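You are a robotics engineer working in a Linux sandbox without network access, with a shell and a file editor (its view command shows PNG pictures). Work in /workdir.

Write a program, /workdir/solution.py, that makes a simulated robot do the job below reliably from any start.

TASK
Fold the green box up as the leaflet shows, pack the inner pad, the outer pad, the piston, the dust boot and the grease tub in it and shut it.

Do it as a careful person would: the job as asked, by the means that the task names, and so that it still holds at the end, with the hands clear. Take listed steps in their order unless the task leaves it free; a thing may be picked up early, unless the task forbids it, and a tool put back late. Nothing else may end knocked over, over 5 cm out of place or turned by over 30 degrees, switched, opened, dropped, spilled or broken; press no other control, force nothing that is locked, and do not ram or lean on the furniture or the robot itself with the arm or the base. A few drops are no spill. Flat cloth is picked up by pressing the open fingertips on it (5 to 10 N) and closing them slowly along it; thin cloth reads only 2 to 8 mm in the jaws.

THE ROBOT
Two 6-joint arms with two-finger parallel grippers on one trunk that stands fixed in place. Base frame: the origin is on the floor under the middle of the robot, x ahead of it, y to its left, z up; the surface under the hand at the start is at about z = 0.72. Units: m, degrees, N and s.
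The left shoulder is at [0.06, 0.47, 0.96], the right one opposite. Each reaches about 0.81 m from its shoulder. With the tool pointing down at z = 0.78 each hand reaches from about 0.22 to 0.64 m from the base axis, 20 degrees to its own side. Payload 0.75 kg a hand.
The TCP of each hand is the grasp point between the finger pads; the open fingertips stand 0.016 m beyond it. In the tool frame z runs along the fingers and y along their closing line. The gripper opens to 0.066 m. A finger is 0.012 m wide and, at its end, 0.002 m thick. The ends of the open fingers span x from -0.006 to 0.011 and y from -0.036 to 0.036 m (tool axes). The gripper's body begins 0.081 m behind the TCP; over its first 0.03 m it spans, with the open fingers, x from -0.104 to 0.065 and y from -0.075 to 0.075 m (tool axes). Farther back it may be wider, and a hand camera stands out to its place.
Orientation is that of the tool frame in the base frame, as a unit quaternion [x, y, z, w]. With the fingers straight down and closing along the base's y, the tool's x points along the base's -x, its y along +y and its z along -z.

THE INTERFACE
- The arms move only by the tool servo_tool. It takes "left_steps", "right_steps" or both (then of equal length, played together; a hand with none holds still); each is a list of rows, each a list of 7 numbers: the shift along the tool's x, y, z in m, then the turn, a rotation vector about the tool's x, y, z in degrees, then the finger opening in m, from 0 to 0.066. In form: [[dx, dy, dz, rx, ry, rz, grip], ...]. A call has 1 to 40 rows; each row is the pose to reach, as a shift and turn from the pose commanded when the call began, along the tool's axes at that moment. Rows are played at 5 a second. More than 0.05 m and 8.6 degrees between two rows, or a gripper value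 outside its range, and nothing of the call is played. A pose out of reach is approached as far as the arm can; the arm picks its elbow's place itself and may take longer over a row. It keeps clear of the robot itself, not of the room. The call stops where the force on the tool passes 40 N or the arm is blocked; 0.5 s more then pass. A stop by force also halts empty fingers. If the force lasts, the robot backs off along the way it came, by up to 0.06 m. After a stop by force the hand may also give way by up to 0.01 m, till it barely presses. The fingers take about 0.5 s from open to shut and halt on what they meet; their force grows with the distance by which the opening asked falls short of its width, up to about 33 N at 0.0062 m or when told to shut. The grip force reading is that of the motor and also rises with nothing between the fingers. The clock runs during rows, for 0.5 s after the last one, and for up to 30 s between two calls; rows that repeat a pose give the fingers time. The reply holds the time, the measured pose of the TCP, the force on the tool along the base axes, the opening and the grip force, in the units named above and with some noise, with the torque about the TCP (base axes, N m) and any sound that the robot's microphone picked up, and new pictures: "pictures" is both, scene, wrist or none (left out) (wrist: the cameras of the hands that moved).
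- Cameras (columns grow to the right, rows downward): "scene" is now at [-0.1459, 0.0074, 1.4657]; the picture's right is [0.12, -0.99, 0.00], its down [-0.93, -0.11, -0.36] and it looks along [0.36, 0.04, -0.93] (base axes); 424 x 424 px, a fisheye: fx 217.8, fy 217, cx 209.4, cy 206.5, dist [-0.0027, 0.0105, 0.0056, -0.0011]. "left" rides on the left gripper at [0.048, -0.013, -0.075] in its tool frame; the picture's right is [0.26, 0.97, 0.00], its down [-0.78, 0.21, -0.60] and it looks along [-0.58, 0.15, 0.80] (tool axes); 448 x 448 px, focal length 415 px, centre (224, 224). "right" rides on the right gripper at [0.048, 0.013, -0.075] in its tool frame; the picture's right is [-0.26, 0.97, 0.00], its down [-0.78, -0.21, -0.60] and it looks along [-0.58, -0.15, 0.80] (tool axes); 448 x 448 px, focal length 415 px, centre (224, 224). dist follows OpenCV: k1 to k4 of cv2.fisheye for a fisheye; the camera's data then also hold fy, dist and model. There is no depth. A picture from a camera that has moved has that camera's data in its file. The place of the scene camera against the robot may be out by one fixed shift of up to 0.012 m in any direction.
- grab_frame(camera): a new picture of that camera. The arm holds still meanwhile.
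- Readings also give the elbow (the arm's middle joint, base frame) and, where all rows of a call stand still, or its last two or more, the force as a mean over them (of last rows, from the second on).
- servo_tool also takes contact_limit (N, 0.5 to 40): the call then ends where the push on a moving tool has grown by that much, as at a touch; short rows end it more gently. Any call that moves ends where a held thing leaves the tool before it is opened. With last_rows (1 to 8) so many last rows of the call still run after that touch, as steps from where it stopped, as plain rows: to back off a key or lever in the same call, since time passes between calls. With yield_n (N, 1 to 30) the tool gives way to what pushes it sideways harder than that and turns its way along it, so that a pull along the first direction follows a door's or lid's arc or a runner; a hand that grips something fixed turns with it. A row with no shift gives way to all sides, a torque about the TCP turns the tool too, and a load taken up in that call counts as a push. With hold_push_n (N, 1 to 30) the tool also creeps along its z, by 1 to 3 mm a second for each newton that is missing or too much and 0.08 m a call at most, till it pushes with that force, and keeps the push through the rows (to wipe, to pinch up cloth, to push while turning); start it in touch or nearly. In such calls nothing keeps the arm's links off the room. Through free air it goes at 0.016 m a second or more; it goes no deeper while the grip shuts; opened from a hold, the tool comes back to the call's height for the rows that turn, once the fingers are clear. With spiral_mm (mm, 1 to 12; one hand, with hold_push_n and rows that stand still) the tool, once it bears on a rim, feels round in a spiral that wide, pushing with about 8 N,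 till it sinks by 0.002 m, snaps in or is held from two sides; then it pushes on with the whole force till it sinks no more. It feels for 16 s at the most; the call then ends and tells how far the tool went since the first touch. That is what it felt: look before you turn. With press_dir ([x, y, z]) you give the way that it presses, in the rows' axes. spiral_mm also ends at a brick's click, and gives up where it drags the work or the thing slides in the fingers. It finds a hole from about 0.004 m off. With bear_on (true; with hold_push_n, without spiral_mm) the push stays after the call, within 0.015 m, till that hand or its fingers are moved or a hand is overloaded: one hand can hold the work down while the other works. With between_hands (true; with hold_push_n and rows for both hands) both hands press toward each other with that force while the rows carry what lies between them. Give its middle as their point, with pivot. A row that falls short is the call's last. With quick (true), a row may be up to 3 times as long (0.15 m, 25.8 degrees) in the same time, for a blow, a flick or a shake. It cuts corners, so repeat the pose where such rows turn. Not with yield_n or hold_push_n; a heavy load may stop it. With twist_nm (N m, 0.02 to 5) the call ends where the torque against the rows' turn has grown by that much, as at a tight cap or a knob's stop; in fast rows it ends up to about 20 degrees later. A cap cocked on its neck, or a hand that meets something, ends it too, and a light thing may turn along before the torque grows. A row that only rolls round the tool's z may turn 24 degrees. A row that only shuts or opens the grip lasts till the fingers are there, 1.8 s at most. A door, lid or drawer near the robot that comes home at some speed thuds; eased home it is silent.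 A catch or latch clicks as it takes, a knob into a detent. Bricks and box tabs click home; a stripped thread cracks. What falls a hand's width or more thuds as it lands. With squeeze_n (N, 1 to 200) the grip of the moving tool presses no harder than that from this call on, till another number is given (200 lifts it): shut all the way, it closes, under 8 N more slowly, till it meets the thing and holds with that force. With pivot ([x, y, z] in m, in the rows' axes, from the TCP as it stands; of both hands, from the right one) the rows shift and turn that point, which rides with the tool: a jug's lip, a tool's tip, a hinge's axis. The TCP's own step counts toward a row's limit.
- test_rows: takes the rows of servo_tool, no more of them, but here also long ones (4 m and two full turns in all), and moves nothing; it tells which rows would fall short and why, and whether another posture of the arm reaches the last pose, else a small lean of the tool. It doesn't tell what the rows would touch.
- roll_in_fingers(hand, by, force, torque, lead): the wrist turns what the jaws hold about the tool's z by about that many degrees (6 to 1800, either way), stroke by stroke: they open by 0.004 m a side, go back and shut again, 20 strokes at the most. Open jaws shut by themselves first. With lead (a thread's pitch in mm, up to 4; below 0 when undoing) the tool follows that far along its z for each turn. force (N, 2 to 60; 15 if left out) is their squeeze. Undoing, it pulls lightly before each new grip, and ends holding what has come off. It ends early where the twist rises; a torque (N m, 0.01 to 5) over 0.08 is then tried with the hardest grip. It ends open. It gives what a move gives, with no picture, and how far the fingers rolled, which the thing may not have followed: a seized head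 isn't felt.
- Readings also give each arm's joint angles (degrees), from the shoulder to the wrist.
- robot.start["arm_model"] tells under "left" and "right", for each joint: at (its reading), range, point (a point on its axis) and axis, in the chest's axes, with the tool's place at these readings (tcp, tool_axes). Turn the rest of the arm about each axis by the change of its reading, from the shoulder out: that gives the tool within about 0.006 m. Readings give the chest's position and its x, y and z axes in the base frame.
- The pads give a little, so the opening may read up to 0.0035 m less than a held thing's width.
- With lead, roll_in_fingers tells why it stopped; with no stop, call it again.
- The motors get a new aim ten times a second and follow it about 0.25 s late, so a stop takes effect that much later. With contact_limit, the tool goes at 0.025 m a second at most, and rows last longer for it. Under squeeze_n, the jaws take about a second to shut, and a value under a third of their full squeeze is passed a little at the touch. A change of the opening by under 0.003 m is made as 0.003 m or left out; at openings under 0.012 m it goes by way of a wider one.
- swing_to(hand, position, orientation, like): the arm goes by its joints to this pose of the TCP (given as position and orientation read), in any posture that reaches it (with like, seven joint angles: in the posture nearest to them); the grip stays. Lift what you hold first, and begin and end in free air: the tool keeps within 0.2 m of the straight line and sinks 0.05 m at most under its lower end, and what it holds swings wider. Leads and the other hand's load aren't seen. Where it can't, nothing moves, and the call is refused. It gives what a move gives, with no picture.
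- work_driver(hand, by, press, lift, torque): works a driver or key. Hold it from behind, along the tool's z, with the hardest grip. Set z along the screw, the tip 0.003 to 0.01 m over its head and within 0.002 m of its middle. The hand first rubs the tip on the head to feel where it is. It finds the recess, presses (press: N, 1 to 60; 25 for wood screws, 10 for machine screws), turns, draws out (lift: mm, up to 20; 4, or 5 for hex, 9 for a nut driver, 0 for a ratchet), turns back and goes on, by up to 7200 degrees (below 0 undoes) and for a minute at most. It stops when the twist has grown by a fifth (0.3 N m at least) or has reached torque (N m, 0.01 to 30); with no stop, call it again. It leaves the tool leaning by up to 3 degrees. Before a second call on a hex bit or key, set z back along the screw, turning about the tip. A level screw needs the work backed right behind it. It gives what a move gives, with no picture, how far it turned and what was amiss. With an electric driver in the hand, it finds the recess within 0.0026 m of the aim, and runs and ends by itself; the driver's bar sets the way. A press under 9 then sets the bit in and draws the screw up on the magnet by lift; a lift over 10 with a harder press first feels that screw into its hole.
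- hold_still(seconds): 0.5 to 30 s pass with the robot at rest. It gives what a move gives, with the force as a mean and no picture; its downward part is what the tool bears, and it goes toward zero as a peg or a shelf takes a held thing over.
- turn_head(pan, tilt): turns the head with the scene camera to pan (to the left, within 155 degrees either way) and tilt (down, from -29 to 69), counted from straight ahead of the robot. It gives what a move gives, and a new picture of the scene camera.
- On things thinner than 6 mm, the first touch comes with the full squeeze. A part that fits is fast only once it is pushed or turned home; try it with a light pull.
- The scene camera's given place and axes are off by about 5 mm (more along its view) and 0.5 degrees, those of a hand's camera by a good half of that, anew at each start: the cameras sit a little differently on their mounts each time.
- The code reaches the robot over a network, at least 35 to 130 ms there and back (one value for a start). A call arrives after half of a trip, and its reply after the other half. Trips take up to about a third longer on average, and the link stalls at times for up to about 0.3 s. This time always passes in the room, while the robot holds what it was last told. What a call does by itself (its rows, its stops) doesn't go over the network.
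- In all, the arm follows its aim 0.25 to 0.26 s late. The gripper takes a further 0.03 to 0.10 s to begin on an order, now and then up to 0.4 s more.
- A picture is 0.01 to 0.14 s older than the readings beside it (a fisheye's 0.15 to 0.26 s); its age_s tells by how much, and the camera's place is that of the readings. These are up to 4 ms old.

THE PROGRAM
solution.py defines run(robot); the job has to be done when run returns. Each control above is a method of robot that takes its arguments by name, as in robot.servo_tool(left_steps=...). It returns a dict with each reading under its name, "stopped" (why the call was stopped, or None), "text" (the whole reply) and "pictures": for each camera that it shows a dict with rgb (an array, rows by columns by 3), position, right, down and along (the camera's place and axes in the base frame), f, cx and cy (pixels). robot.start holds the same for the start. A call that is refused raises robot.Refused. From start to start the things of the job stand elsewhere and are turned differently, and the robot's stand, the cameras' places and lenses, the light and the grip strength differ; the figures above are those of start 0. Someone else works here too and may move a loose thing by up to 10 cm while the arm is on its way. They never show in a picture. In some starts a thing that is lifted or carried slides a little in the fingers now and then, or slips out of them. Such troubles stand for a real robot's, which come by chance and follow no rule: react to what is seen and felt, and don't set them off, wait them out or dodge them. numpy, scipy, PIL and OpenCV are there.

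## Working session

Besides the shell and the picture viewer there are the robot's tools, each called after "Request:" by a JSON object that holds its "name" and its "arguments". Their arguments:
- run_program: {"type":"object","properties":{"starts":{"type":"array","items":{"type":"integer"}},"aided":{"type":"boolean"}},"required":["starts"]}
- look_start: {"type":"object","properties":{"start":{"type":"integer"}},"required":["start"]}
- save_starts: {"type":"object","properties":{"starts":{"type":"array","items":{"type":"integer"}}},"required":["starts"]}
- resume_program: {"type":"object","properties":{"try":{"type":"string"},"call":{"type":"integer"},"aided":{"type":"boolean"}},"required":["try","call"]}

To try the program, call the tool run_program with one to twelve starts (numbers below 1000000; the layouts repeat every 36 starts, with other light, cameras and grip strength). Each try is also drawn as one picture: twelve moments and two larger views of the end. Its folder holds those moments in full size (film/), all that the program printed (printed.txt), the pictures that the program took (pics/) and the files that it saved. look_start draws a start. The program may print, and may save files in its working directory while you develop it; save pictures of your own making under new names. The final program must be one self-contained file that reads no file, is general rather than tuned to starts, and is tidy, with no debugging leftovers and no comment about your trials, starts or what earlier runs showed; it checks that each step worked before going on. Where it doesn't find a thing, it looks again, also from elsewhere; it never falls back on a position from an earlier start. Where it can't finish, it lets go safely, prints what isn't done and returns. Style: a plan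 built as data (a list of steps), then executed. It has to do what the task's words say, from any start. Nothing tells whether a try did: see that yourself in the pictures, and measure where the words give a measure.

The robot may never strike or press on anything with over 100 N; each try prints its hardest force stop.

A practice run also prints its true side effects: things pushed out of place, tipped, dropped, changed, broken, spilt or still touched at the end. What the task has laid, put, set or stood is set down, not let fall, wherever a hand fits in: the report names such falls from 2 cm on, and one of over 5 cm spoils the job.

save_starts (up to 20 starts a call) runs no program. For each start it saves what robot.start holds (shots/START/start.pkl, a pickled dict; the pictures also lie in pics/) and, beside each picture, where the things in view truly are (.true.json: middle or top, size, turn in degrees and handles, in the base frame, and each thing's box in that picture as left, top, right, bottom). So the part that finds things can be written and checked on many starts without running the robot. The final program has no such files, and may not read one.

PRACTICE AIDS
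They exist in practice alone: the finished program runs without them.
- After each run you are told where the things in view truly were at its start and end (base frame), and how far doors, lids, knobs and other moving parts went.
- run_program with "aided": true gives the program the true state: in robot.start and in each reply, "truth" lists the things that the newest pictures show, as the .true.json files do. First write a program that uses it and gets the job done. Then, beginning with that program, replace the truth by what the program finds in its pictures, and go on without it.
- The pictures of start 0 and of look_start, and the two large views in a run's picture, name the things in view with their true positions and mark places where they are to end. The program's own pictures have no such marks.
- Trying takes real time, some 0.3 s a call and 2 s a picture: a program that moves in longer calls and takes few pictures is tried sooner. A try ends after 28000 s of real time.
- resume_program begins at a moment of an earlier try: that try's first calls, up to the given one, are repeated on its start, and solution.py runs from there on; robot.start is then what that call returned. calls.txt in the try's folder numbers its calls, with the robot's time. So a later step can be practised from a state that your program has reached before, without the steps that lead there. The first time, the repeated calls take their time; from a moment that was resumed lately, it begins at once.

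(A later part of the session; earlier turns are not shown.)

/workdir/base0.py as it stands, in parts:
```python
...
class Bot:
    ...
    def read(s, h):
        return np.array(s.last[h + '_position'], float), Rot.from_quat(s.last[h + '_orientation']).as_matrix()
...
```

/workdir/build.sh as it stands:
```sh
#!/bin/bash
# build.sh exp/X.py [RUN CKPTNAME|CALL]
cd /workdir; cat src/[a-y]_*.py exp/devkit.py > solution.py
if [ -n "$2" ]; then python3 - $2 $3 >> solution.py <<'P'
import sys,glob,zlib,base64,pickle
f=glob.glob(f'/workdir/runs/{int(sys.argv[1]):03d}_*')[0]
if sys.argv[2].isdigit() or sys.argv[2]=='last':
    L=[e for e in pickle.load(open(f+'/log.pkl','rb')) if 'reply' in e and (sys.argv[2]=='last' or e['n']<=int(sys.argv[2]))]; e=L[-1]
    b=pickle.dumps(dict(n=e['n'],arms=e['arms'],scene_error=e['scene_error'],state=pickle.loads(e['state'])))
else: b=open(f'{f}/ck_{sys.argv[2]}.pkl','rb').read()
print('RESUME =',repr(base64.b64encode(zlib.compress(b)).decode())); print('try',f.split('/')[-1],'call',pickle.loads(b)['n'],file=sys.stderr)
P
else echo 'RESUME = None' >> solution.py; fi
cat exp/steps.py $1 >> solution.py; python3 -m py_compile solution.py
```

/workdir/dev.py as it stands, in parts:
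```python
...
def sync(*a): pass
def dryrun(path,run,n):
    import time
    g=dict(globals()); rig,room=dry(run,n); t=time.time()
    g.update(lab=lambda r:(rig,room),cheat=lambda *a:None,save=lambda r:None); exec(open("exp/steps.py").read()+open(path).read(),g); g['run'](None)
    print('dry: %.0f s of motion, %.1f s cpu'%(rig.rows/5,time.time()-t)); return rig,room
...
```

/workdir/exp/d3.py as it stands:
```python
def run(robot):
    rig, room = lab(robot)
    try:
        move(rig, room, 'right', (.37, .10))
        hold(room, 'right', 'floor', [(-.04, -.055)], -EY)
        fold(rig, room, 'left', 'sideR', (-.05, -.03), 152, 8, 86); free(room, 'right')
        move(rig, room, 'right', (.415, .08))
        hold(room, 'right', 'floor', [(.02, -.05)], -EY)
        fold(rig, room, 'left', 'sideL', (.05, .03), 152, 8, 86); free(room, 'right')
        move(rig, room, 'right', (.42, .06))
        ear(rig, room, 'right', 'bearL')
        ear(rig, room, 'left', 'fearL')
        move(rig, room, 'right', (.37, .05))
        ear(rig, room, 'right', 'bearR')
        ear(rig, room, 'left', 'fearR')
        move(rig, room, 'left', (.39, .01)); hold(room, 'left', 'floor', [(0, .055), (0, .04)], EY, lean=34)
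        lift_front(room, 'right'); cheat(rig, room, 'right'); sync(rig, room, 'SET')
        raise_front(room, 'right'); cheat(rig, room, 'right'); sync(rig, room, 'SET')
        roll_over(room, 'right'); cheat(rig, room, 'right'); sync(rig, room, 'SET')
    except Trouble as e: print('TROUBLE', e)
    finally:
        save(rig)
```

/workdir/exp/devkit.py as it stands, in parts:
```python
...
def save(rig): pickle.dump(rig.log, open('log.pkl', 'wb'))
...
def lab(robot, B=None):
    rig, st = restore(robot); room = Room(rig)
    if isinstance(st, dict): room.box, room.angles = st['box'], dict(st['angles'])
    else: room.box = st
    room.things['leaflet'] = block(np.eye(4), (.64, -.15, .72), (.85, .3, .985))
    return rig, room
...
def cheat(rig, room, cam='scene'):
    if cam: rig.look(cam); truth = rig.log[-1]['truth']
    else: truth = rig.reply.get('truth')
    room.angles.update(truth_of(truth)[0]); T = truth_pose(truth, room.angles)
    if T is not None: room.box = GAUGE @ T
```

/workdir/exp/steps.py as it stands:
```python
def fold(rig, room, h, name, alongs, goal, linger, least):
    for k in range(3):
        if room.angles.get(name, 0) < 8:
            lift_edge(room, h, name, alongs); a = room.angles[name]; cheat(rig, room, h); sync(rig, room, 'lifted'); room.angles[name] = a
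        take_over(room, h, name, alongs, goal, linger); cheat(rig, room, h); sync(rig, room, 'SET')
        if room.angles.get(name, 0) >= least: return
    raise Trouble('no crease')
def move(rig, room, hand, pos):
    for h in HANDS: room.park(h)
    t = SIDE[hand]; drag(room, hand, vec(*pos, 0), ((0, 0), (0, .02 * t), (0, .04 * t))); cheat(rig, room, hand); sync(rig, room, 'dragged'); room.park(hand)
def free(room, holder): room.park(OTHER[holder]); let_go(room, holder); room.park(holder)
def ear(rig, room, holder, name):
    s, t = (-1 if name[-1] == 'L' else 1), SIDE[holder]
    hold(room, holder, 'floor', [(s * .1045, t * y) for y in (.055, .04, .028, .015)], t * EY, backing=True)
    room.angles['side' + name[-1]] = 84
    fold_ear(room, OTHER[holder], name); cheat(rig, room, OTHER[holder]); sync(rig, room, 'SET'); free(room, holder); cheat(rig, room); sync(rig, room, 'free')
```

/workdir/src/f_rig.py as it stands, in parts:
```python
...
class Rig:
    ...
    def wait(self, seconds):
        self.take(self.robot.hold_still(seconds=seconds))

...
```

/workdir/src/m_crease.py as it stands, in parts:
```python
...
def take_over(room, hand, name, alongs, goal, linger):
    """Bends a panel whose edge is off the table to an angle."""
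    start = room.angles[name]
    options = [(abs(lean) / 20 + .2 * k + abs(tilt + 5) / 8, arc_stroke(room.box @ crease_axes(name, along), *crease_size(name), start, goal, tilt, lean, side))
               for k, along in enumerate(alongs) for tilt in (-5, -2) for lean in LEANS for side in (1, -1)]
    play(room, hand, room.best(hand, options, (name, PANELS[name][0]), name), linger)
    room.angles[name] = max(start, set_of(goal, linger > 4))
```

```bash
cd /workdir; cat src/k_shift.py src/m_crease.py dev.py
```

```text
# ---------------------------------------------------------------- holding and shifting the box with shut fingertips

def leaning(hand, point, leans=(0, 12, 22, 32), rolls=range(0, 360, 45), away=None):
    """Ways to point the tool down at a point, leaning toward its shoulder or another way, as (cost, z, y)."""
    away = unit((SHOULDER[hand] - point) * (1, 1, 0)) if away is None else away
    for lean in leans:
        R = turn(np.cross(EZ, away), lean)
        for roll in rolls:
            yield lean / 30, R @ -EZ, R @ turn(EZ, roll) @ away


def shift_blank(room, goal, press=9.):
    """Slides the blank to a pose, with a fingertip of each hand on it."""
    rig, start = room.rig, room.box
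    spots = {'left': [(x, y) for y in (.17, .1, .04) for x in (0, .075, -.075)], 'right': [(x, y) for y in (-.15, -.1, -.04) for x in (0, .075, -.075)]}
    strokes, chosen = {}, {}
    for hand in HANDS:
        options = []
        for k, spot in enumerate(spots[hand]):
            points = [apply(T, (*spot, CARD)) for T in (start, blend(start, goal, .5), goal)]
            for cost, z, y in leaning(hand, points[1]):
                stroke = [Way(tool_pose(p, z, y), 0.) for p in (points[0] + EZ * .06, *points, points[2] + EZ * .06)]
                options.append((cost + .4 * (k // 3) + abs(spot[0]) * 3, stroke))
        stroke = room.choose(hand, options, NAMES)[1]
        if stroke is None:
            raise Trouble(f'the {hand} hand cannot reach the blank')
        print(hand, apply(inv(start) @ stroke[1].pose, TIP).round(3), stroke[1].pose[:3, 2].round(2), room.note)  # DEV
        room.travel(hand, stroke[0].pose, 0.)
        strokes[hand] = stroke
    spots = {h: apply(inv(start) @ s[1].pose, TIP) for h, s in strokes.items()}
    count = int(max(np.linalg.norm(apply(goal, p) - apply(start, p)) for p in spots.values()) / .01) + 2
    tracks = {}
    for hand, spot in spots.items():
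        arm, R = rig.arm[hand], strokes[hand][0].pose[:3, :3]
        drag = .6 * press * unit(apply(goal, spot) - apply(start, spot) + 1e-6)
        rows = [(0, height, 0, 0) for height in (.04, .02, .01, .005, 0)] + [(0, 0, 1, 0)] * 2
        rows += [(s, 0, 1, 1) for s in np.linspace(0, 1, count)] + [(1, 0, 1, 1), (1, 0, 1, 0), (1, 0, .4, 0), (1, .01, 0, 0), (1, .035, 0, 0), (1, .06, 0, 0)]
        joints = [arm.goal]
        for s, height, _, _ in rows:
            joints.append(arm.joints(frame(R, apply(blend(start, goal, s), spot) + EZ * height - R @ TIP), joints[-1]))
        tracks[hand] = rig.track(hand, joints[1:], 0., [drag * along - EZ * press * down for _, _, down, along in rows])
    rig.send(tracks)
    room.box = goal


def finger_end(depth):
    """The corners of the last stretch of the finger at +y, from its tip."""
    return np.array([(x, y, -up) for up in (0, depth) for x in (-.0049 - .364 * up, .0046 + .25 * up) for y in (.1 * up, .002 + .425 * up)])


def hold(room, hand, panel, spots, away, force=17., backing=False, lean=24):
    """Presses a flat panel down at one of some spots, with the tool leaning away from the other hand's work.
    With backing, the spot is the foot of a side wall, and the fingers stand where they keep that wall from leaning in."""
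    options, away = [], room.box[:3, :3] @ unit(away)
    for k, spot in enumerate(spots):
        point = apply(room.box, (*spot, CARD))
        for cost, z, y in leaning(hand, point, (lean, lean + 7, lean - 7), range(0, 360, 90 if backing else 45), away):
            down = over = tool_pose(point, z, y)
            if backing:
                outward = np.sign(spot[0]) * room.box[:3, 0]
                shut = np.vstack([finger_end(.046 / -z[2]) * (1, s, 1) for s in (1, -1)])
                down = frame(p=-outward * (shut @ down[:3, :3].T @ outward).max()) @ down
                over = frame(p=-outward * .012) @ down
            options.append((.3 * k + abs(cost - lean / 30) + .6 * abs(np.dot(down[:3, 0], away)),
                            [Way(raised(over, .07), 0.), Way(raised(over, .025), 0.), Way(raised(down, .008), 0., step=.012), Way(down, 0., step=.004),
                             Way(down, 0., -EZ * force, wait=1)]))
    stroke = room.best(hand, options, (panel, 'sideL', 'sideR') if backing else (panel,), panel)
    room.travel(hand, stroke[0].pose, 0.)
    room.rig.follow(hand, stroke[1:])


def let_go(room, hand):
    arm = room.rig.arm[hand]
    room.rig.follow(hand, [Way(arm.aim, arm.grip), Way(raised(arm.aim, .01), arm.grip, step=.006), Way(raised(arm.aim, .07), arm.grip)])


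def drag(room, hand, goal, spots=((0, 0),), force=14.):
    """Slides the box without turning it, by a fingertip on its floor."""
    way, options = (goal - room.box[:3, 3]) * (1, 1, 0), []
    for k, spot in enumerate(spots):
        point = apply(room.box, (*spot, CARD))
        for cost, z, y in leaning(hand, point):
            down, there = (tool_pose(p, z, y) for p in (point, point + way))
            options.append((.3 * k + cost, [Way(raised(down, .08), 0.), Way(raised(down, .012), 0.), Way(down, 0., step=.004), Way(down, 0., -EZ * force, wait=1),
                                            Way(there, 0., force * (.6 * unit(way) - EZ), .01, wait=1), Way(there, 0., -force * EZ, wait=1)]))
    stroke = room.best(hand, options, NAMES, 'floor')
    room.travel(hand, stroke[0].pose, 0.)
    room.rig.follow(hand, stroke[1:])
    room.box = frame(p=way) @ room.box
    let_go(room, hand)


def brace(room, hand, side, alongs, force=12.):
    """Grips a side wall, sets it upright and bears down on it."""
    across, options = np.sign(PANELS[side][1][0]), []
    for k, along in enumerate(alongs):
        for lean in (20, 28, 12):
            for roll in (1, -1):
                z = turn(EY, 0) @ turn(EX, -lean * SIDE[hand]) @ -EZ
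                wide, down = (room.box @ tool_pose(vec(across * x, along, .03), z, roll * EX) for x in (.11, .1035))
                options.append((.3 * k + abs(lean - 20) / 20, [Way(raised(wide, .075), WIDE), Way(wide, WIDE, step=.015), Way(down, 0., step=.002, width=CARD, wait=2),
                                                               Way(down, 0., -EZ * force, width=CARD, wait=1)]))
    stroke = room.best(hand, options, (side,), side)
    room.travel(hand, stroke[0].pose, WIDE)
    room.rig.follow(hand, stroke[1:], squeeze_n=200)
    room.angles[side] = 90


def unbrace(room, hand):
    arm = room.rig.arm[hand]
    room.rig.follow(hand, [Way(arm.aim, 0.), Way(arm.aim, WIDE, wait=2), Way(raised(arm.aim, .075), WIDE)])
# ---------------------------------------------------------------- creasing a panel while the other hand holds its neighbour flat
# A crease's axes: origin on the table under the hinge, x toward the panel that stays flat, z up.
# A flat panel is first pinched up by its edge. Once it keeps a small angle, the outer finger gets under it and takes it along its arc.
# Card springs back, so it is bent too far and held there for some seconds.

LEANS = (0, -8, 8, -16, 16, -24, 24, -32, 32)
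YIELD, CREASE_MOMENT = 14., 1.25


def set_of(bend, held=False):
    """The angle that a crease keeps after it was bent this far."""
    return max(0., (.655 if held else .56) * (bend - YIELD))


def crease_axes(name, along):
    """A crease's axes in the flat blank, at a distance along its hinge."""
    _, point, axis, _ = PANELS[name]
    return frame(np.array([np.cross(axis, EZ), axis, EZ]).T, point * (1, 1, 0) + axis * along)


def crease_size(name):
    """How far a panel stands out from its hinge, and the force at its edge that bends it."""
    outline = PANELS[name][3]
    corners = apply(inv(crease_axes(name, 0)), np.c_[outline, np.zeros(len(outline))])
    length = -corners[:, 0].min()
    return length, CREASE_MOMENT * np.ptp(corners[:, 1]) / length


def face_point(radius, angle):
    """A point of a folded panel's outer face, in its crease's axes."""
    c, s = np.cos(np.radians(angle)), np.sin(np.radians(angle))
    return vec(-radius * c - CARD / 2 * s, 0, CARD / 2 + radius * s - CARD / 2 * c)


def jaw_pose(crease, point, tilt, width, lean, side, finger):
    """The tool's pose with its inner (1) or outer (-1) fingertip at a point. It tilts about the hinge, and leans along it."""
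    z = turn(EY, tilt) @ turn(EX, lean) @ -EZ
    lowest = .0047 * abs(np.sin(np.radians(lean)))
    return crease @ tool_pose(point + turn(EY, tilt) @ EZ * lowest, z, side * turn(EY, tilt) @ EX, side * finger, width)


def pinch_stroke(crease, length, start, lean, side, goal=40.):
    """The inner fingertip presses the flat neighbour, the outer one squeezes the edge, and the hand tilts about the first."""
    inner = vec(WIDE - .0045 + face_point(length, start)[0], 0, CARD)
    press, push = crease[:3, :3] @ (0, 0, -15), crease[:3, :3] @ (4, 0, -14)

    def reach(bend):
        x, _, z = face_point(length, bend) - inner
        return np.degrees(np.arctan2(z, -x)), np.hypot(x, z)

    def at(height, tilt, width):
        return jaw_pose(crease, inner + EZ * height, tilt, width, lean, side, 1)

    above, near, down = (at(height, -3.2, WIDE) for height in (.065, .01, 0))
    path = [(reach(bend)[0] - reach(start)[0] - 3.2, reach(bend)[1]) for bend in np.linspace(start, goal, 7)]
    over = [Way(at(0, tilt, width), width - .011, push, .02, width) for tilt, width in path]
    over[0].wait, over[-1].wait = 2, 2
    free = at(0, path[-1][0], WIDE)
    return ([Way(above, WIDE), Way(near, WIDE)], [Way(down, WIDE, step=.004), Way(down, WIDE, press, wait=1), *over],
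            [Way(free, WIDE, press / 2, wait=1), Way(raised(free, .015), WIDE), Way(raised(near, .025), WIDE)])


def rub_stroke(crease, length, force, lean, side, goal=58.):
    """The outer fingertip comes down on the table, bears on the panel's edge and takes it up by friction."""
    def at(point, bend=0.):
        return jaw_pose(crease, point, -4 + .25 * bend, WIDE, lean, side, -1)

    def push(size, slant):
        return crease[:3, :3] @ turn(EY, slant) @ EX * size

    foot = vec(-length - .007, 0, 0)
    up = [Way(at(foot), WIDE, push(4, 90), .004, wait=1), Way(at(foot + EX * .007), WIDE, push(1.6 * force, 35), .003, wait=2)]
    up += [Way(at(face_point(length, bend), bend), WIDE, push(force * (1.5 + .7 * bend / goal), max(0, bend - 25)), .005) for bend in np.linspace(4, goal, 9)]
    up[-1].wait = 2
    return ([Way(at(foot + EZ * .07), WIDE), Way(at(foot + EZ * .01), WIDE)], up,
            [Way(at(face_point(length, goal) + (-.022, 0, .005), goal), WIDE), Way(at(foot + EZ * .05), WIDE)])


def arc_stroke(crease, length, force, start, goal, tilt, lean, side):
    """The outer finger gets under the panel's edge, takes it along its arc, and lets it come back."""
    first = np.clip(face_point(length, start)[2] - .001, .004, .012)

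    def at(bend, gap=0., height=0.):
        overlap = np.interp(bend, (30, 80), (first, .012))
        by_edge = face_point(length, bend) + overlap * (turn(EY, tilt) @ (.1, 0, -1))
        by_tip = face_point(length - overlap, bend)
        point = by_edge + (by_tip - by_edge) * np.interp(bend - tilt, (80, 95), (0, 1))
        return jaw_pose(crease, point + (-gap, 0, height), tilt, WIDE, lean, side, -1)

    def push(bend):
        size = np.interp(bend, (0, 35, 70, 130), (2.5 + force, 3.5 + force, 2 + force, 1.4 * force))
        return crease[:3, :3] @ turn(EY, max(0, bend - 90)) @ EX * size

    angles = [a for a in (*range(11, 50, 7), *range(54, 180, 9)) if start + 3 < a < goal - 3] + [goal]
    up = [Way(at(start, .008), WIDE, step=.006), Way(at(start), WIDE, push(start) * (start < 30), .004, wait=1)]
    up += [Way(at(bend), WIDE, push(bend), .006 if bend < 40 else .012) for bend in angles]
    rest = max(set_of(goal), start, 30)
    back = [Way(at(bend), WIDE, push(bend) * (bend - rest) / (goal - rest), .015) for bend in np.arange(goal - 15, rest, -15)]
    return [Way(at(start, .008, .05), WIDE), Way(at(start, .008, .008), WIDE)], up, back + [Way(at(rest, .008), WIDE), Way(at(rest, .008, .05), WIDE)]


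def play(room, hand, parts, linger=0., squeeze=200):
    """Plays a stroke of three parts: the way there, the work, and, after holding the card bent for a while, the way back."""
    rig, (toward, work, back) = room.rig, parts
    room.travel(hand, toward[0].pose, toward[0].grip)
    rig.follow(hand, toward[1:])
    rig.settle(hand)
    done = rig.follow(hand, work, squeeze_n=squeeze)
    sync(rig, room, 'work', hand)  # DEV
    if done and linger:
        done = rig.press_home(hand, work[-1].force, linger)
        sync(rig, room, 'held', hand)  # DEV
    if not done:
        back = [Way(rig.arm[hand].aim, back[-1].grip, wait=1), Way(raised(rig.arm[hand].aim, .05), back[-1].grip)]
    return rig.follow(hand, back, squeeze_n=200) and done


def lift_edge(room, hand, name, alongs):
    """Pinches a flat panel up by its edge."""
    start, length = room.angles.get(name, 0.), crease_size(name)[0]
    options = [(abs(lean) / 8 + .2 * k, pinch_stroke(room.box @ crease_axes(name, along), length, start, lean, side))
               for k, along in enumerate(alongs) for lean in LEANS[:7] for side in (1, -1)]
    play(room, hand, room.best(hand, options, (name, PANELS[name][0]), name), squeeze=10)
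    room.angles[name] = max(start, 5.)


def take_over(room, hand, name, alongs, goal, linger):
    """Bends a panel whose edge is off the table to an angle."""
    start = room.angles[name]
    options = [(abs(lean) / 20 + .2 * k + abs(tilt + 5) / 8, arc_stroke(room.box @ crease_axes(name, along), *crease_size(name), start, goal, tilt, lean, side))
               for k, along in enumerate(alongs) for tilt in (-5, -2) for lean in LEANS for side in (1, -1)]
    play(room, hand, room.best(hand, options, (name, PANELS[name][0]), name), linger)
    room.angles[name] = max(start, set_of(goal, linger > 4))
import glob,os,sys,pickle,json
_here=os.path.dirname(os.path.abspath(__file__))
for _f in sorted(glob.glob(_here+'/src/[a-y]_*.py')): exec(compile(open(_f).read(),_f,'exec'))
np.set_printoptions(precision=3,suppress=True,linewidth=170)
def load(run): return pickle.load(open(glob.glob(f"{_here}/runs/{int(run):03d}_*")[0]+"/log.pkl","rb"))
def sheet(ims,cols,path='v/a.png',scale=1.):
    ims=[cv2.resize(i,None,fx=scale,fy=scale,interpolation=cv2.INTER_CUBIC if scale>1 else cv2.INTER_AREA) for i in ims]
    H=max(i.shape[0] for i in ims); W=max(i.shape[1] for i in ims); rows=-(-len(ims)//cols)
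    g=np.zeros((H*rows,W*cols,3),np.uint8)
    for k,i in enumerate(ims): g[k//cols*H:k//cols*H+i.shape[0],k%cols*W:k%cols*W+i.shape[1]]=i
    cv2.imwrite(path,g[...,::-1])
def gam(i,g=.6): return (255*(i/255.)**g).astype(np.uint8)
def draw(view,C,B,angles={},scale=1):
    im=cv2.resize(gam(np.clip(view.rgb,0,255),.75),None,fx=scale,fy=scale,interpolation=cv2.INTER_CUBIC)
    panel,P,uv,n,beyond=visible_rim(view,inv(C)@B,panel_frames(angles))
    for (u,v),b in zip((uv+.5)*scale-.5,beyond): cv2.circle(im,(int(round(u)),int(round(v))),1 if scale>1.9 else 0,(255,0,255) if b<0 else (255,255,0),-1)
    return im
def view_of(e):
    v=View(e['pic'],e['pose']); v.hidden=np.unpackbits(e['hidden'])[:v.light.size].reshape(v.light.shape).astype(np.float32); v.hand=e['snap']; v.q=e['q']; return v
def arm_of(e,h):
    a=Arm(h); vars(a).update(e['arms'][h]); return a
def box_of(e):
    s=pickle.loads(e['state']); return s['box'] if isinstance(s,dict) else s
def tips(run,h,lo=0,hi=999):
    for e in load(run):
        if 'reply' in e and lo<=e['n']<=hi and e['state'] and box_of(e) is not None:
            a=arm_of(e,h); B=box_of(e); T=inv(B)@a.pose
            print(e['n'],*[(apply(T,TIP+EY*s*a.width/2)*1000).round(1) for s in (-1,1)],'z',T[:3,2].round(2),'F',(B[:3,:3].T@a.force).round(),'g',e['reply'][h+'_grasp_force'],'w',round(a.width*1000,1),'ask',round(a.grip*1000,1))
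class Dummy:
    """A robot that does as told, for dry runs."""
    Refused=Exception
    def __init__(s): s.start=load(21)[0]['reply']
def dry(run,n):
    e=[e for e in load(run) if 'reply' in e and e['n']<=n][-1]
    rig=Rig.__new__(Rig); rig.arm={h:arm_of(e,h) for h in HANDS}; rig.log=[]; rig.carrying=False; rig.reply=e['reply']; rig.rows=0
    def send(tracks,**o):
        rig.rows+=max(map(len,tracks.values()))+3
        for h,t in tracks.items():
            a=rig.arm[h]; a.command,a.grip=t[-1]; a.q=a.goal; a.width=a.grip
        return True
    rig.send=send; rig.wait=lambda s:setattr(rig,"rows",rig.rows+5*s); room=Room(rig); st=pickle.loads(e['state']); room.box,room.angles=st['box'],dict(st['angles'])
    room.things['leaflet'] = block(np.eye(4), (.64, -.15, .72), (.85, .3, .985))
    return rig,room
def sync(*a): pass
def dryrun(path,run,n):
    import time
    g=dict(globals()); rig,room=dry(run,n); t=time.time()
    g.update(lab=lambda r:(rig,room),cheat=lambda *a:None,save=lambda r:None); exec(open("exp/steps.py").read()+open(path).read(),g); g['run'](None)
    print('dry: %.0f s of motion, %.1f s cpu'%(rig.rows/5,time.time()-t)); return rig,room
def scan(path,run,n,poses):
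    import io,contextlib,re
    for x,y,yaw in poses:
        g=dict(globals()); rig,room=dry(run,n); room.box=frame(turn(EZ,yaw),(x,y,TABLE))
        for h,a in rig.arm.items(): a.q=a.goal=a.joints(PARK[h]); a.command=PARK[h]
        g.update(lab=lambda r:(rig,room),cheat=lambda *a:None,save=lambda r:None); exec(open("exp/steps.py").read()+open(path).read(),g); o=io.StringIO()
        with contextlib.redirect_stdout(o): g['run'](None)
        t=o.getvalue(); c=[float(v) for v in re.findall(r'cost (\S+)',t)]
        print(x,y,yaw,'sum %.1f'%sum(c),' '.join('%.1f'%v for v in c),*re.findall('TROUBLE.*',t))
def fresh(box,angles):
    rig,room=dry(25,53); room.box=frame(turn(EZ,box[2]),(box[0],box[1],TABLE)); room.angles=dict(angles)
    for h,a in rig.arm.items(): a.q=a.goal=a.joints(PARK[h]); a.command=PARK[h]; a.grip=a.width=0.
    return rig,room
def trial(box,angles,f):
    import io,contextlib,re
    rig,room=fresh(box,angles); o=io.StringIO()
    with contextlib.redirect_stdout(o):
        try: f(room)
        except Trouble as e: print('TROUBLE',e)
    t=o.getvalue(); return '  -  ' if 'TROUBLE' in t else '%5.1f'%sum(map(float,re.findall(r'cost (\S+)',t)))
def table(title,angles,fs,xs=(.36,.38,.40,.42),ys=(-.02,.02,.06,.1,.14,.18),yaw=0):
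    print(title,'yaw',yaw,'| y',ys)
    for x in xs: print(x,' | '.join(''.join(trial((x,y,yaw),angles,f) for y in ys) for f in fs))
def why(room,hand,stroke,touch):
    arm,other=room.rig.arm[hand],room.rig.arm[OTHER[hand]]; js=[None]
    for w in stroke: js.append(arm.joints(w.pose,js[-1]))
    js=js[1:]; s=[slack(q) for q in js]; k=int(np.argmin(s)); out='slack %.0f@%d %s'%(s[k],k,None if js[k] is None else js[k].round())
    others=arm_balls(other,other.q,other.width); G={}
    for k,(q,w) in enumerate(zip(js,stroke)):
        if q is None: continue
        b=arm_balls(arm,q,w.width)
        g=dict(deck=distances(b,[DECK])-RADII,things=distances(b,list(room.things.values()))-RADII,other=(np.linalg.norm(b[:,None]-others,axis=2)-RADII).min(1)-.004-RADII,
               body=(distances(b,[BENCH]+room.panels())-RADII)[~ON_FINGER],fing=(distances(b,room.panels(touch))-RADII)[ON_FINGER])
        for n,v in g.items(): G[n]=min(G.get(n,(9,0)),(v.min(),k))
    return out+' '+' '.join('%s %.0f@%d'%(n,v*1000,k) for n,(v,k) in G.items() if v<.012)
```

```bash
cd /workdir; python3 - <<'P'
s=open('exp/d3.py').read()
s=s.replace("152, 8, 86","158, 8, 88").replace("(.37, .05)","(.355, .02)")
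open('exp/d3.py','w').write(s)
P
cat > /tmp/t.py <<'P'
import sys; sys.path.insert(0,'/workdir')
from dev import *
dryrun('exp/d3.py',31,126)
P
python3 /tmp/t.py; ./build.sh exp/d3.py 31 last
```

```text
floor right [ 0.19  0.32 -0.93] cost 1.33 slack 16 gap 54 q [60. 44. 71.  0. 41.  1.]
floor right [ 0.01  0.41 -0.91] cost 0.03 slack 20 gap 52 q [58. 42. 79. 19. 39. 48.]
sideR left [-0.06  0.   -1.  ] cost 0.17 slack 13 gap 18 q [ 35.  50.  60.   4.  72. -57.]
sideR left [-0.09  0.   -1.  ] cost 0.35 slack 13 gap 32 q [ 34.  52.  59.   5.  73. 122.]
floor right [ 0.19  0.32 -0.93] cost 1.33 slack 14 gap 35 q [60. 46. 68.  0. 43.  1.]
floor right [ 0.01  0.51 -0.86] cost 0.52 slack 13 gap 39 q [46. 49. 66. 30. 43. 30.]
sideL left [ 0.06 -0.   -1.  ] cost 0.02 slack 24 gap 20 q [ 56.  26. 106.  -1.  46. -34.]
sideL left [ 0.09 -0.   -1.  ] cost 0.00 slack 26 gap 22 q [ 57.  27. 108.  -4.  42. -30.]
floor right [ 0.21  0.31 -0.93] cost 1.33 slack 14 gap 29 q [55. 47. 65.  0. 44.  1.]
floor right [ 0.    0.29 -0.96] cost 1.17 slack 17 gap 14 q [58. 46. 68. 11. 50. 54.]
bearL left [-0.01 -0.53 -0.85] cost 2.17 slack 15 gap 17 q [  38.   16.  130.   66.   28. -110.]
floor left [-0.   -0.29 -0.96] cost 1.16 slack 20 gap 12 q [48. 30. 98. 20. 39. 33.]
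fearL right [-0.11  0.53 -0.84] cost 2.65 slack 18 gap 17 q [ 51.  28. 108.  51.  32. -80.]
floor right [ 0.22  0.31 -0.93] cost 1.13 slack 14 gap 13 q [55. 48. 64. -0. 45. 92.]
floor right [ 0.    0.29 -0.96] cost 1.71 slack 11 gap 14 q [48. 50. 61. 13. 55. 45.]
bearR left [-0.13 -0.52 -0.84] cost 1.66 slack 19 gap 17 q [ 27.  43.  78.  41.  57. -88.]
floor left [-0.   -0.29 -0.96] cost 1.16 slack 16 gap 12 q [44. 45. 71. 18. 53. 34.]
fearR right [-0.11  0.53 -0.84] cost 1.65 slack 16 gap 17 q [ 32.  45.  75.  39.  54. -79.]
floor left [ 0.  0. -1.] cost 0.36 slack 14 gap 37 q [54. 42. 72.  2. 65. 88.]
floor left [-0.01 -0.56 -0.83] cost 0.00 slack 21 gap 26 q [39. 34. 99. 52. 35. -1.]
inner wall right [ 0.    0.07 -1.  ] cost 0.03 slack 24 gap 50 q [44. 32. 94.  4. 50. 44.]
front wall right [ 0.01  0.59 -0.81] cost 0.09 slack 14 gap 38 q [ 28.  24. 116.  60.  35. -18.]
inner wall right [ 0.01  0.57 -0.82] cost 0.04 slack 17 gap 19 q [ 26.  24. 118.  60.  35. -21.]
dry: 337 s of motion, 4.1 s cputry 031_start34 call 126
```

Request:
{"name": "resume_program", "arguments": {"try": "031_start34", "call": 126, "aided": true}}

```text
start 34: the program ran to its end; ended at 466 s after 104 calls; force stops 0; side effects: pad box is still touched; picture: runs/048_start34/film.png
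truly, at the start (base frame, m): green box middle [0.419, 0.02, 0.721], turned -4.0 degrees; inner pad middle [0.285, -0.14, 0.728], turned -55.0 degrees; green box inside top [0.419, 0.022, 0.723], turned -4.0 degrees; outer pad middle [0.587, -0.21, 0.728], turned -152.0 degrees; piston middle [0.32, -0.273, 0.733], turned 165.0 degrees; dust boot middle [0.4, -0.21, 0.728], turned -4.0 degrees; grease tub middle [0.615, -0.116, 0.732], turned -122.0 degrees; green box back wall middle [0.426, 0.12, 0.721], turned to -0.0 degrees (shut 90.0, open 0.0); green box left side middle [0.293, 0.028, 0.721], turned to 0.0 degrees (shut 90.0, open 0.0); green box front wall middle [0.412, -0.081, 0.721], turned to -0.0 degrees (shut 90.0, open 0.0); green box right side middle [0.544, 0.011, 0.721], turned to 0.0 degrees (shut 90.0, open 0.0); green box left back ear middle [0.3, 0.128, 0.721], turned to 0.0 degrees (shut 90.0, open 0.0); green box right back ear middle [0.551, 0.111, 0.721], turned to 0.0 degrees (shut 90.0, open 0.0); green box wall top middle [0.41, -0.108, 0.721], turned to -0.0 degrees (shut 90.0, open 0.0); green box lid middle [0.432, 0.216, 0.721], turned to 0.0 degrees (shut 90.0, open 0.0); green box left front ear middle [0.286, -0.074, 0.721], turned to -0.0 degrees (shut 90.0, open 0.0)
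truly, at the end (base frame, m): green box middle [0.366, 0.023, 0.721], turned 3.0 degrees; inner pad middle [0.284, -0.19, 0.728], turned -43.0 degrees; green box inside top [0.366, 0.025, 0.723], turned 3.0 degrees; outer pad middle [0.587, -0.21, 0.728], turned -152.0 degrees; piston middle [0.32, -0.273, 0.733], turned 165.0 degrees; dust boot middle [0.4, -0.21, 0.728], turned -4.0 degrees; green box right side middle [0.47, 0.029, 0.745], turned to 83.6 degrees (shut 90.0, open 0.0); green box front wall middle [0.371, -0.078, 0.722], turned to 0.1 degrees (shut 90.0, open 0.0); green box right back ear middle [0.479, 0.125, 0.744], turned to -32.5 degrees (shut 90.0, open 0.0); green box wall top middle [0.373, -0.105, 0.722], turned to -0.1 degrees (shut 90.0, open 0.0); green box back wall middle [0.36, 0.124, 0.721], turned to 0.0 degrees (shut 90.0, open 0.0); green box inner wall middle [0.374, -0.132, 0.722], turned to 0.1 degrees (shut 90.0, open 0.0); green box left front ear middle [0.293, -0.055, 0.75], turned to 89.7 degrees (shut 90.0, open 0.0); green box left back ear middle [0.283, 0.092, 0.75], turned to 89.8 degrees (shut 90.0, open 0.0); green box left side middle [0.261, 0.017, 0.745], turned to 80.5 degrees (shut 90.0, open 0.0); green box right lid wing middle [0.47, 0.228, 0.722], turned to 0.5 degrees (shut 90.0, open 0.0)
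truly, parts that move: green box back wall turns from 90 (shut) to 0 (open) degrees: -0 at the start, -0 to 0.4 on the way, 0 at the end; green box left side turns from 90 (shut) to 0 (open) degrees: 0 at the start, 0 to 158 on the way, 80.5 at the end; green box front wall turns from 90 (shut) to 0 (open) degrees: -0 at the start, -0 to 0.3 on the way, 0.1 at the end; green box right side turns from 90 (shut) to 0 (open) degrees: 0 at the start, 0 to 158.5 on the way, 83.6 at the end; green box left back ear turns from 90 (shut) to 0 (open) degrees: 0 at the start, -69.3 to 172 on the way, 89.8 at the end; green box right back ear turns from 90 (shut) to 0 (open) degrees: 0 at the start, -69.9 to 0.4 on the way, -32.5 at the end; green box wall top turns from 90 (shut) to 0 (open) degrees: -0 at the start, -0.1 to -0 on the way, -0.1 at the end; green box lid turns from 90 (shut) to 0 (open) degrees: 0 at the start, -0.1 to 0 on the way, -0 at the end
15 w 65.9 g 1 | bearR -5 fearR -5 sideR 138 | 366 102 721 y3 t0
154 held       tip 35 51 16.1 miss -0.7 0.8 -3.0 F 12 -7 13 w 65.9 g 1 | bearR -70 fearR -70 sideR 158 | 366 102 721 y3 t0
156 SET        | bearR -33 fearR -33 sideR 90 | 365 103 721 y4 t0
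floor right [ 0.19  0.32 -0.93] cost 1.38 slack 14 gap 51 q [60. 46. 67.  0. 43.  1.]
165 dragged    | sideR 88 | 411 78 722 y6 t0
floor right [-0.05  0.51 -0.86] cost 0.97 slack 11 gap 39 q [45. 52. 62. 31. 48. 24.]
sideL left [ 0.06  0.01 -1.  ] cost 0.02 slack 25 gap 18 q [ 58.  27. 104.  -2.  47. -25.]
172 work       tip -118 52 15.6 miss -4.5 2.0 -1.1 F -20 13 20 w 52.5 g 9 | sideL 35 | 412 79 721 y6 t0
174 lifted     | sideL 12 | 412 79 721 y6 t0
sideL left [ 0.09  0.01 -1.  ] cost 0.00 slack 28 gap 12 q [ 59.  28. 106.  -4.  44. -22.]
180 work       tip -39 50 25.7 miss -2.5 -0.1 6.6 F -17 21 22 w 65.9 g 0 | bearL -19 fearL -19 sideL 145 | 412 79 721 y6 t0
185 held       tip -34 50 18.6 miss 1.9 0.5 -0.5 F -9 9 12 w 65.9 g 0 | bearL -69 fearL -69 sideL 158 | 412 79 721 y6 t0
187 SET        | bearL -36 fearL -36 sideL 92 | 412 79 721 y6 t0
floor right [ 0.21  0.31 -0.93] cost 1.33 slack 14 gap 27 q [55. 47. 65.  0. 44.  1.]
196 dragged    |  | 420 56 722 y6 t0
floor right [-0.03  0.29 -0.96] cost 1.16 slack 19 gap 13 q [57. 45. 70. 13. 51. 46.]
bearL left [-0.07 -0.54 -0.84] cost 3.90 slack 16 gap 9 q [  45.   17.  128.   67.   27. -100.]
201 bearL      tip -104 101 29.3 miss -1.8 1.2 -1.6 F -10 8 5 w 28.2 g 0 | bearL 50 sideL 82 | 419 56 721 y6 t0
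202 bearL      tip -102 38 31.9 miss 0.2 1.4 -0.4 F -4 9 7 w 9.6 g 13 | bearL 172 sideL 84 | 421 53 721 y4 t0
204 SET        | bearL 90 sideL 82 | 421 53 721 y4 t0
208 free       |  | 422 55 721 y4 t0
floor left [ 0.02 -0.29 -0.96] cost 1.42 slack 20 gap 11 q [49. 31. 97. 18. 38. 41.]
fearL right [-0.15  0.52 -0.84] cost 2.66 slack 20 gap 17 q [ 52.  28. 107.  51.  33. -83.]
212 fearL      tip -105 -102 29.2 miss -2.8 -1.9 -1.7 F -12 -9 4 w 28.8 g 0 | fearL 46 sideL 81 | 423 56 721 y5 t0
213 fearL      tip -101 -39 29.9 miss 1.4 -3.0 -2.4 F -10 -14 8 w 9.6 g 11 | fearL 172 sideL 82 | 424 58 721 y6 t0
215 SET        | fearL 90 sideL 80 | 424 58 721 y6 t0
219 free       |  | 424 57 721 y6 t0
floor right [ 0.22  0.3  -0.93] cost 1.18 slack 14 gap 19 q [  55.   48.   64.    0.   45. -134.]
226 dragged    |  | 365 23 721 y3 t0
floor right [-0.02  0.41 -0.91] cost 2.21 slack 11 gap 12 q [ 46.  50.  63.  22.  51. -56.]
TROUBLE the left hand cannot get at the bearR
```

```bash
cd /workdir; for r in 042 043 044 045 046; do echo == $r; grep -E " roll |TROUBLE|stopped" runs/${r}_start34/printed.txt | cut -c1-170 | tail -12; done; grep -B8 " roll " runs/046_start34/printed.txt | head -9 | cut -c1-170
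```

```text
== 042
286 roll       tip -1 -89 56.2 miss -1.4 -1.6 -4.9 F -9 -11 6 w 46.4 g 0 | fearR 90 front 62 inner 61 sideL 77 sideR 77 top 25 | 391 4 721 y1 t0
287 roll       tip -1 -60 45.1 miss -1.2 -2.4 -2.9 F -9 -10 8 w 47.0 g 1 | fearR 104 front 87 inner 67 sideL 79 sideR 79 top 26 | 391 4 721 y1 t0
288 roll       tip -1 -55 45.8 miss -1.0 3.8 5.8 F -11 -11 14 w 41.9 g 4 | fearR 112 front 93 inner 69 sideL 82 sideR 82 | 391 4 721 y1 t0
289 roll       tip -1 -54 48.6 miss -0.8 7.7 17.0 F -15 -18 21 w 39.7 g 10 | inner 72 top 25 | 391 4 721 y1 t0
290 roll       tip -1 -54 49.9 miss -0.7 11.2 22.7 F -15 -19 24 w 37.8 g 18 | inner 76 sideL 84 sideR 83 top 22 | 391 4 721 y1 t0
291 roll       tip -0 -54 49.6 miss -0.5 14.7 26.7 F 2 6 31 w 37.8 g 17 |  | 391 4 721 y1 t0
292 roll       tip 8 -64 53.1 miss 8.1 9.5 31.7 F 4 2 22 w 14.4 g 9 | fearR 115 inner 62 sideL 85 sideR 84 top 36 | 391 5 721 y1 t0
293 roll       tip 10 -63 54.0 miss 10.1 10.5 32.5 F 2 -2 19 w 0.0 g 10 | fearR 120 inner 48 top 45 | 391 5 721 y1 t0
294 roll       tip 10 -62 53.5 miss 10.0 10.9 32.1 F 5 3 35 w 0.0 g 10 | inner 46 top 47 | 391 5 721 y1 t0
295 roll       tip -1 -76 106.5 miss -1.0 -2.5 -4.9 F 1 -1 -8 w 30.1 g 0 | fearR 91 front 53 inner 41 sideL 80 sideR 78 top 24 | 391 5 721 y1 t0
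== 043
286 roll       tip 0 -105 51.3 miss 0.1 -2.2 -1.3 F -2 -5 -7 w 17.0 g 0 | bearR 90 fearR 90 front 61 inner 44 sideL 77 sideR 77 top 19 | 391 4 721 y1 t0
287 roll       tip -0 -77 55.4 miss -0.3 0.8 1.0 F -9 -10 7 w 17.3 g 0 | front 86 inner 46 | 391 4 721 y1 t0
288 roll       tip 0 -68 52.2 miss 0.4 -0.2 0.8 F -10 -12 9 w 35.5 g 0 | fearR 94 front 91 inner 51 | 391 4 721 y1 t0
289 roll       tip 2 -61 45.0 miss 2.3 -2.0 2.4 F -8 -12 10 w 42.9 g 0 | fearR 93 inner 72 sideL 78 sideR 78 top 17 | 391 4 721 y1 t0
290 roll       tip 3 -59 46.0 miss 3.5 1.5 11.2 F -10 -14 18 w 35.8 g 0 | inner 81 sideL 80 sideR 80 top 18 | 391 4 721 y1 t0
291 roll       tip 3 -60 43.7 miss 3.4 6.1 17.0 F -11 -16 18 w 32.6 g 11 | fearR 92 inner 95 sideL 81 sideR 81 | 391 4 721 y1 t0
292 roll       tip 4 -61 43.1 miss 3.6 12.2 21.9 F 7 7 10 w 30.7 g 17 | inner 98 | 391 4 721 y1 t0
293 roll       tip 4 -66 43.2 miss 4.1 7.2 22.0 F 1 -2 13 w 20.2 g 21 | inner 108 sideL 84 sideR 84 top 20 | 391 5 721 y1 t0
294 roll       tip 4 -66 41.7 miss 4.3 6.7 20.5 F -5 -9 27 w 18.9 g 21 | inner 110 top 24 | 391 5 721 y1 t0
295 roll       tip -2 -74 106.3 miss -1.6 -1.0 -4.9 F -0 0 -7 w 30.1 g 0 | fearR 88 front 52 inner 64 sideL 80 sideR 78 top 16 | 391 4 721 y1 t0
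== 044
== 045
TROUBLE no crease
== 046
269 roll       tip 0 -104 50.4 miss 0.0 -2.3 -1.3 F -1 -4 -8 w 17.6 g 0 | front 61 inner 58 top 18 | 394 7 721 y3 t0
270 roll       tip -1 -75 55.8 miss -0.8 1.3 2.5 F -10 -10 8 w 17.9 g 0 | front 84 | 394 7 721 y3 t0
271 roll       tip -1 -68 50.5 miss -0.8 -0.0 0.1 F -8 -9 6 w 34.6 g 0 | inner 68 top 20 | 394 7 721 y3 t0
272 roll       tip -1 -59 41.7 miss -0.9 -0.1 -0.9 F -10 -9 7 w 42.9 g 1 | fearL 98 front 89 inner 75 top 22 | 394 7 721 y3 t0
273 roll       tip -1 -58 42.8 miss -0.6 2.5 8.0 F -12 -14 17 w 37.4 g 2 | fearL 100 fearR 97 front 91 inner 84 top 19 | 394 7 721 y3 t0
274 roll       tip -0 -63 32.1 miss -0.1 3.3 5.4 F -11 -14 9 w 28.8 g 7 | fearL 92 fearR 92 inner 106 sideR 84 top 29 | 394 7 721 y3 t0
275 roll       tip 0 -65 32.1 miss 0.1 8.0 10.9 F 10 11 6 w 24.3 g 18 | inner 112 | 394 7 721 y3 t0
276 roll       tip 1 -66 32.4 miss 0.5 7.3 11.1 F 5 6 5 w 22.4 g 14 | inner 115 sideR 86 | 394 7 721 y3 t0
277 roll       tip 0 -67 30.1 miss 0.5 6.0 8.9 F 3 -1 16 w 19.8 g 15 | front 90 inner 118 top 34 | 394 7 721 y3 t0
278 roll       tip -2 -75 106.4 miss -1.7 -1.9 -4.8 F 0 0 -8 w 29.4 g 0 | fearL 89 fearR 88 front 51 inner 67 sideR 81 top 15 | 394 7 721 y3 t0
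260 SET        | inner 4 top 12 | 394 8 721 y3 t0
front wall right [ 0.11  0.59 -0.8 ] cost 0.44 slack 14 gap 24 q [ 29.  23. 119.  67.  29. -28.]
263 scoop      tip 3 -72 94.9 miss 2.8 -2.1 0.7 F -10 -9 4 w 30.1 g 1 | front 70 inner 11 top 24 | 394 8 721 y3 t0
264 scoop      tip 1 -125 63.5 miss 0.9 0.3 0.3 F 11 10 0 w 1.9 g 21 | front 43 inner 8 top 16 | 394 7 721 y3 t0
265 scoop      tip -0 -118 25.3 miss -0.1 2.3 -2.6 F -5 -13 17 w 2.2 g 21 | front -0 inner 100 top 19 | 394 7 721 y3 t0
266 scoop      tip -7 -143 90.1 miss 0.2 -0.5 -5.2 F 11 10 -8 w 40.0 g 0 | front 13 inner 50 top 14 | 394 7 721 y3 t0
267 SET        |  | 394 7 721 y3 t0
inner wall right [-0.02  0.57 -0.82] cost 0.04 slack 17 gap 20 q [ 25.  27. 114.  57.  38. -22.]
269 roll       tip 0 -104 50.4 miss 0.0 -2.3 -1.3 F -1 -4 -8 w 17.6 g 0 | front 61 inner 58 top 18 | 394 7 721 y3 t0
```

```bash
cd /workdir; head -12 runs/048_start34/printed.txt | cut -c1-170
cat > exp/e1.py <<'P'
def run(robot):
    rig, room = lab(robot)
    home = rig.press_home
    def longer(hand, force, seconds):
        ok = home(hand, force, 6); sync(rig, room, 'home', hand); rig.wait(seconds); return ok
    rig.press_home = longer
    try:
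        for goal, secs in ((140, 14), (140, 28), (140, 28), (147, 28)):
            take_over(room, 'left', 'sideR', (-.05, -.03), goal, secs); cheat(rig, room, 'left'); sync(rig, room, 'SET')
    except Trouble as e: print('TROUBLE', e)
    finally:
        save(rig)
P
```

```text
floor right [ 0.19  0.32 -0.93] cost 1.33 slack 16 gap 54 q [60. 44. 71.  0. 41.  1.]
132 dragged    | sideR 1 | 372 98 722 y-1 t0
floor right [ 0.01  0.41 -0.91] cost 0.03 slack 20 gap 52 q [58. 42. 79. 19. 39. 48.]
sideR left [-0.06  0.   -1.  ] cost 0.22 slack 13 gap 17 q [ 35.  50.  60.   4.  72. -57.]
141 work       tip 113 57 14.3 miss -0.5 7.1 -2.1 F 18 -10 -1 w 50.9 g 4 | sideR 34 | 368 100 721 y2 t0
143 lifted     | sideR 11 | 368 100 721 y2 t0
sideR left [-0.09 -0.   -1.  ] cost 0.12 slack 13 gap 24 q [ 34.  51.  60.   5.  72. -56.]
149 work       tip 42 50 24.8 miss 6.0 0.3 5.6 F 8 -4 15 w 65.9 g 1 | bearR -5 fearR -5 sideR 138 | 366 102 721 y3 t0
154 held       tip 35 51 16.1 miss -0.7 0.8 -3.0 F 12 -7 13 w 65.9 g 1 | bearR -70 fearR -70 sideR 158 | 366 102 721 y3 t0
156 SET        | bearR -33 fearR -33 sideR 90 | 365 103 721 y4 t0
floor right [ 0.19  0.32 -0.93] cost 1.38 slack 14 gap 51 q [60. 46. 67.  0. 43.  1.]
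165 dragged    | sideR 88 | 411 78 722 y6 t0
```

```bash
cd /workdir; sed -i 's/    try:/    room.angles["sideR"] = 11\n    try:/' exp/e1.py; ./build.sh exp/e1.py 48 143
```

```text
try 048_start34 call 142
```

Request:
{"name": "resume_program", "arguments": {"try": "048_start34", "call": 143, "aided": true}}

```text
start 34: the program ran to its end; ended at 431 s after 50 calls; force stops 0; side effects: pad box is still touched; picture: runs/049_start34/film.png
truly, at the start (base frame, m): green box middle [0.419, 0.02, 0.721], turned -4.0 degrees; inner pad middle [0.285, -0.14, 0.728], turned -55.0 degrees; green box inside top [0.419, 0.022, 0.723], turned -4.0 degrees; outer pad middle [0.587, -0.21, 0.728], turned -152.0 degrees; piston middle [0.32, -0.273, 0.733], turned 165.0 degrees; dust boot middle [0.4, -0.21, 0.728], turned -4.0 degrees; grease tub middle [0.615, -0.116, 0.732], turned -122.0 degrees; green box back wall middle [0.426, 0.12, 0.721], turned to -0.0 degrees (shut 90.0, open 0.0); green box left side middle [0.293, 0.028, 0.721], turned to 0.0 degrees (shut 90.0, open 0.0); green box front wall middle [0.412, -0.081, 0.721], turned to -0.0 degrees (shut 90.0, open 0.0); green box right side middle [0.544, 0.011, 0.721], turned to 0.0 degrees (shut 90.0, open 0.0); green box left back ear middle [0.3, 0.128, 0.721], turned to 0.0 degrees (shut 90.0, open 0.0); green box right back ear middle [0.551, 0.111, 0.721], turned to 0.0 degrees (shut 90.0, open 0.0); green box wall top middle [0.41, -0.108, 0.721], turned to -0.0 degrees (shut 90.0, open 0.0); green box lid middle [0.432, 0.216, 0.721], turned to 0.0 degrees (shut 90.0, open 0.0); green box left front ear middle [0.286, -0.074, 0.721], turned to -0.0 degrees (shut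 90.0, open 0.0)
truly, at the end (base frame, m): green box middle [0.364, 0.104, 0.721], turned 5.0 degrees; inner pad middle [0.284, -0.19, 0.728], turned -43.0 degrees; green box inside top [0.364, 0.106, 0.723], turned 5.0 degrees; outer pad middle [0.587, -0.21, 0.728], turned -152.0 degrees; piston middle [0.32, -0.273, 0.733], turned 165.0 degrees; dust boot middle [0.4, -0.21, 0.728], turned -4.0 degrees; grease tub middle [0.615, -0.116, 0.732], turned -122.0 degrees; green box front wall middle [0.372, 0.004, 0.722], turned to 0.1 degrees (shut 90.0, open 0.0); green box wall top middle [0.374, -0.024, 0.722], turned to -0.1 degrees (shut 90.0, open 0.0); green box right side middle [0.466, 0.112, 0.746], turned to 88.6 degrees (shut 90.0, open 0.0); green box left front ear middle [0.247, -0.008, 0.722], turned to 0.1 degrees (shut 90.0, open 0.0); green box right back ear middle [0.466, 0.212, 0.745], turned to -17.7 degrees (shut 90.0, open 0.0); green box inner wall middle [0.376, -0.05, 0.722], turned to 0.1 degrees (shut 90.0, open 0.0); green box left side middle [0.239, 0.094, 0.722], turned to 0.3 degrees (shut 90.0, open 0.0); green box back wall middle [0.356, 0.204, 0.722], turned to 0.0 degrees (shut 90.0, open 0.0); green box right front ear middle [0.483, 0.012, 0.745], turned to -17.7 degrees (shut 90.0, open 0.0)
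truly, parts that move: green box back wall turns from 90 (shut) to 0 (open) degrees: -0 at the start, -0 to 0.1 on the way, 0 at the end; green box left side turns from 90 (shut) to 0 (open) degrees: 0 at the start, 0 to 0.3 on the way, 0.3 at the end; green box front wall turns from 90 (shut) to 0 (open) degrees: -0 at the start, -0 to 0.1 on the way, 0.1 at the end; green box right side turns from 90 (shut) to 0 (open) degrees: 0 at the start, 0 to 148.6 on the way, 88.6 at the end; green box left back ear turns from 90 (shut) to 0 (open) degrees: 0 at the start, 0 to 0.1 on the way, 0 at the end; green box right back ear turns from 90 (shut) to 0 (open) degrees: 0 at the start, -36.2 to 0.4 on the way, -17.7 at the end; green box wall top turns from 90 (shut) to 0 (open) degrees: -0 at the start, -0.1 to -0 on the way, -0.1 at the end; green box lid turns from 90 (shut) to 0 (open) degrees: 0 at the start, -0.1 to 0 on the way, -0 at the end
sideR left [-0.09 -0.   -1.  ] cost 0.04 slack 14 gap 15 q [ 35.  51.  61.   5.  72. -56.]
148 work       tip 43 50 32.4 miss 0.8 0.0 4.0 F 14 -11 0 w 65.9 g 1 | sideR 128 | 366 102 721 y3 t0
152 home       tip 40 50 31.2 miss -2.7 -0.3 2.8 F 10 -5 -1 w 65.9 g 1 | sideR 134 | 366 102 721 y3 t0
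153 held       tip 38 50 31.3 miss -4.4 0.2 2.9 F 7 -2 -0 w 65.9 g 0 | bearR -1 fearR -1 sideR 135 | 366 103 721 y3 t0
155 SET        | sideR 80 | 366 103 721 y3 t0
sideR left [-0.09 -0.   -1.  ] cost 0.00 slack 25 gap 14 q [ 37.  40.  74.   6.  69. -52.]
159 work       tip 43 50 30.6 miss 0.3 -0.3 2.1 F 17 -10 -2 w 65.9 g 0 | sideR 135 | 366 103 721 y3 t0
163 home       tip 41 50 30.0 miss -1.1 0.2 1.5 F 16 -9 -2 w 65.9 g 0 | bearR -4 fearR -4 sideR 137 | 365 103 721 y4 t0
164 held       tip 39 51 31.1 miss -2.9 1.0 2.7 F 6 0 0 w 65.9 g 0 |  | 365 103 721 y4 t0
166 SET        | bearR -1 fearR -1 sideR 82 | 365 103 721 y4 t0
sideR left [-0.09 -0.01 -1.  ] cost 0.00 slack 25 gap 14 q [ 37.  40.  75.   6.  69. -52.]
172 work       tip 42 48 32.0 miss -0.6 -2.0 3.6 F 15 -12 -2 w 65.9 g 0 | sideR 135 | 365 103 721 y4 t0
176 home       tip 40 48 31.6 miss -1.9 -1.6 3.1 F 5 1 -0 w 65.9 g 1 | bearR -3 fearR -3 sideR 136 | 365 103 721 y4 t0
177 held       tip 39 49 32.7 miss -3.5 -1.0 4.2 F 5 0 -0 w 65.9 g 0 |  | 364 104 721 y4 t0
179 SET        | bearR -1 fearR -1 sideR 82 | 364 104 721 y4 t0
sideR left [-0.09 -0.01 -1.  ] cost 0.00 slack 26 gap 14 q [ 37.  39.  76.   6.  68. -52.]
185 work       tip 42 49 27.6 miss 2.8 -0.9 2.5 F 10 -7 12 w 65.9 g 0 | bearR -6 fearR -6 sideR 138 | 364 104 721 y4 t0
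189 home       tip 40 49 24.7 miss 0.2 -0.7 -0.3 F 12 -6 13 w 65.9 g 1 | bearR -22 fearR -22 sideR 144 | 364 104 721 y4 t0
190 held       tip 38 50 22.9 miss -1.7 -0.3 -2.1 F 3 3 12 w 65.9 g 0 | bearR -36 fearR -36 sideR 149 | 364 104 721 y5 t0
192 SET        | bearR -18 fearR -18 sideR 89 | 364 104 721 y5 t0
```

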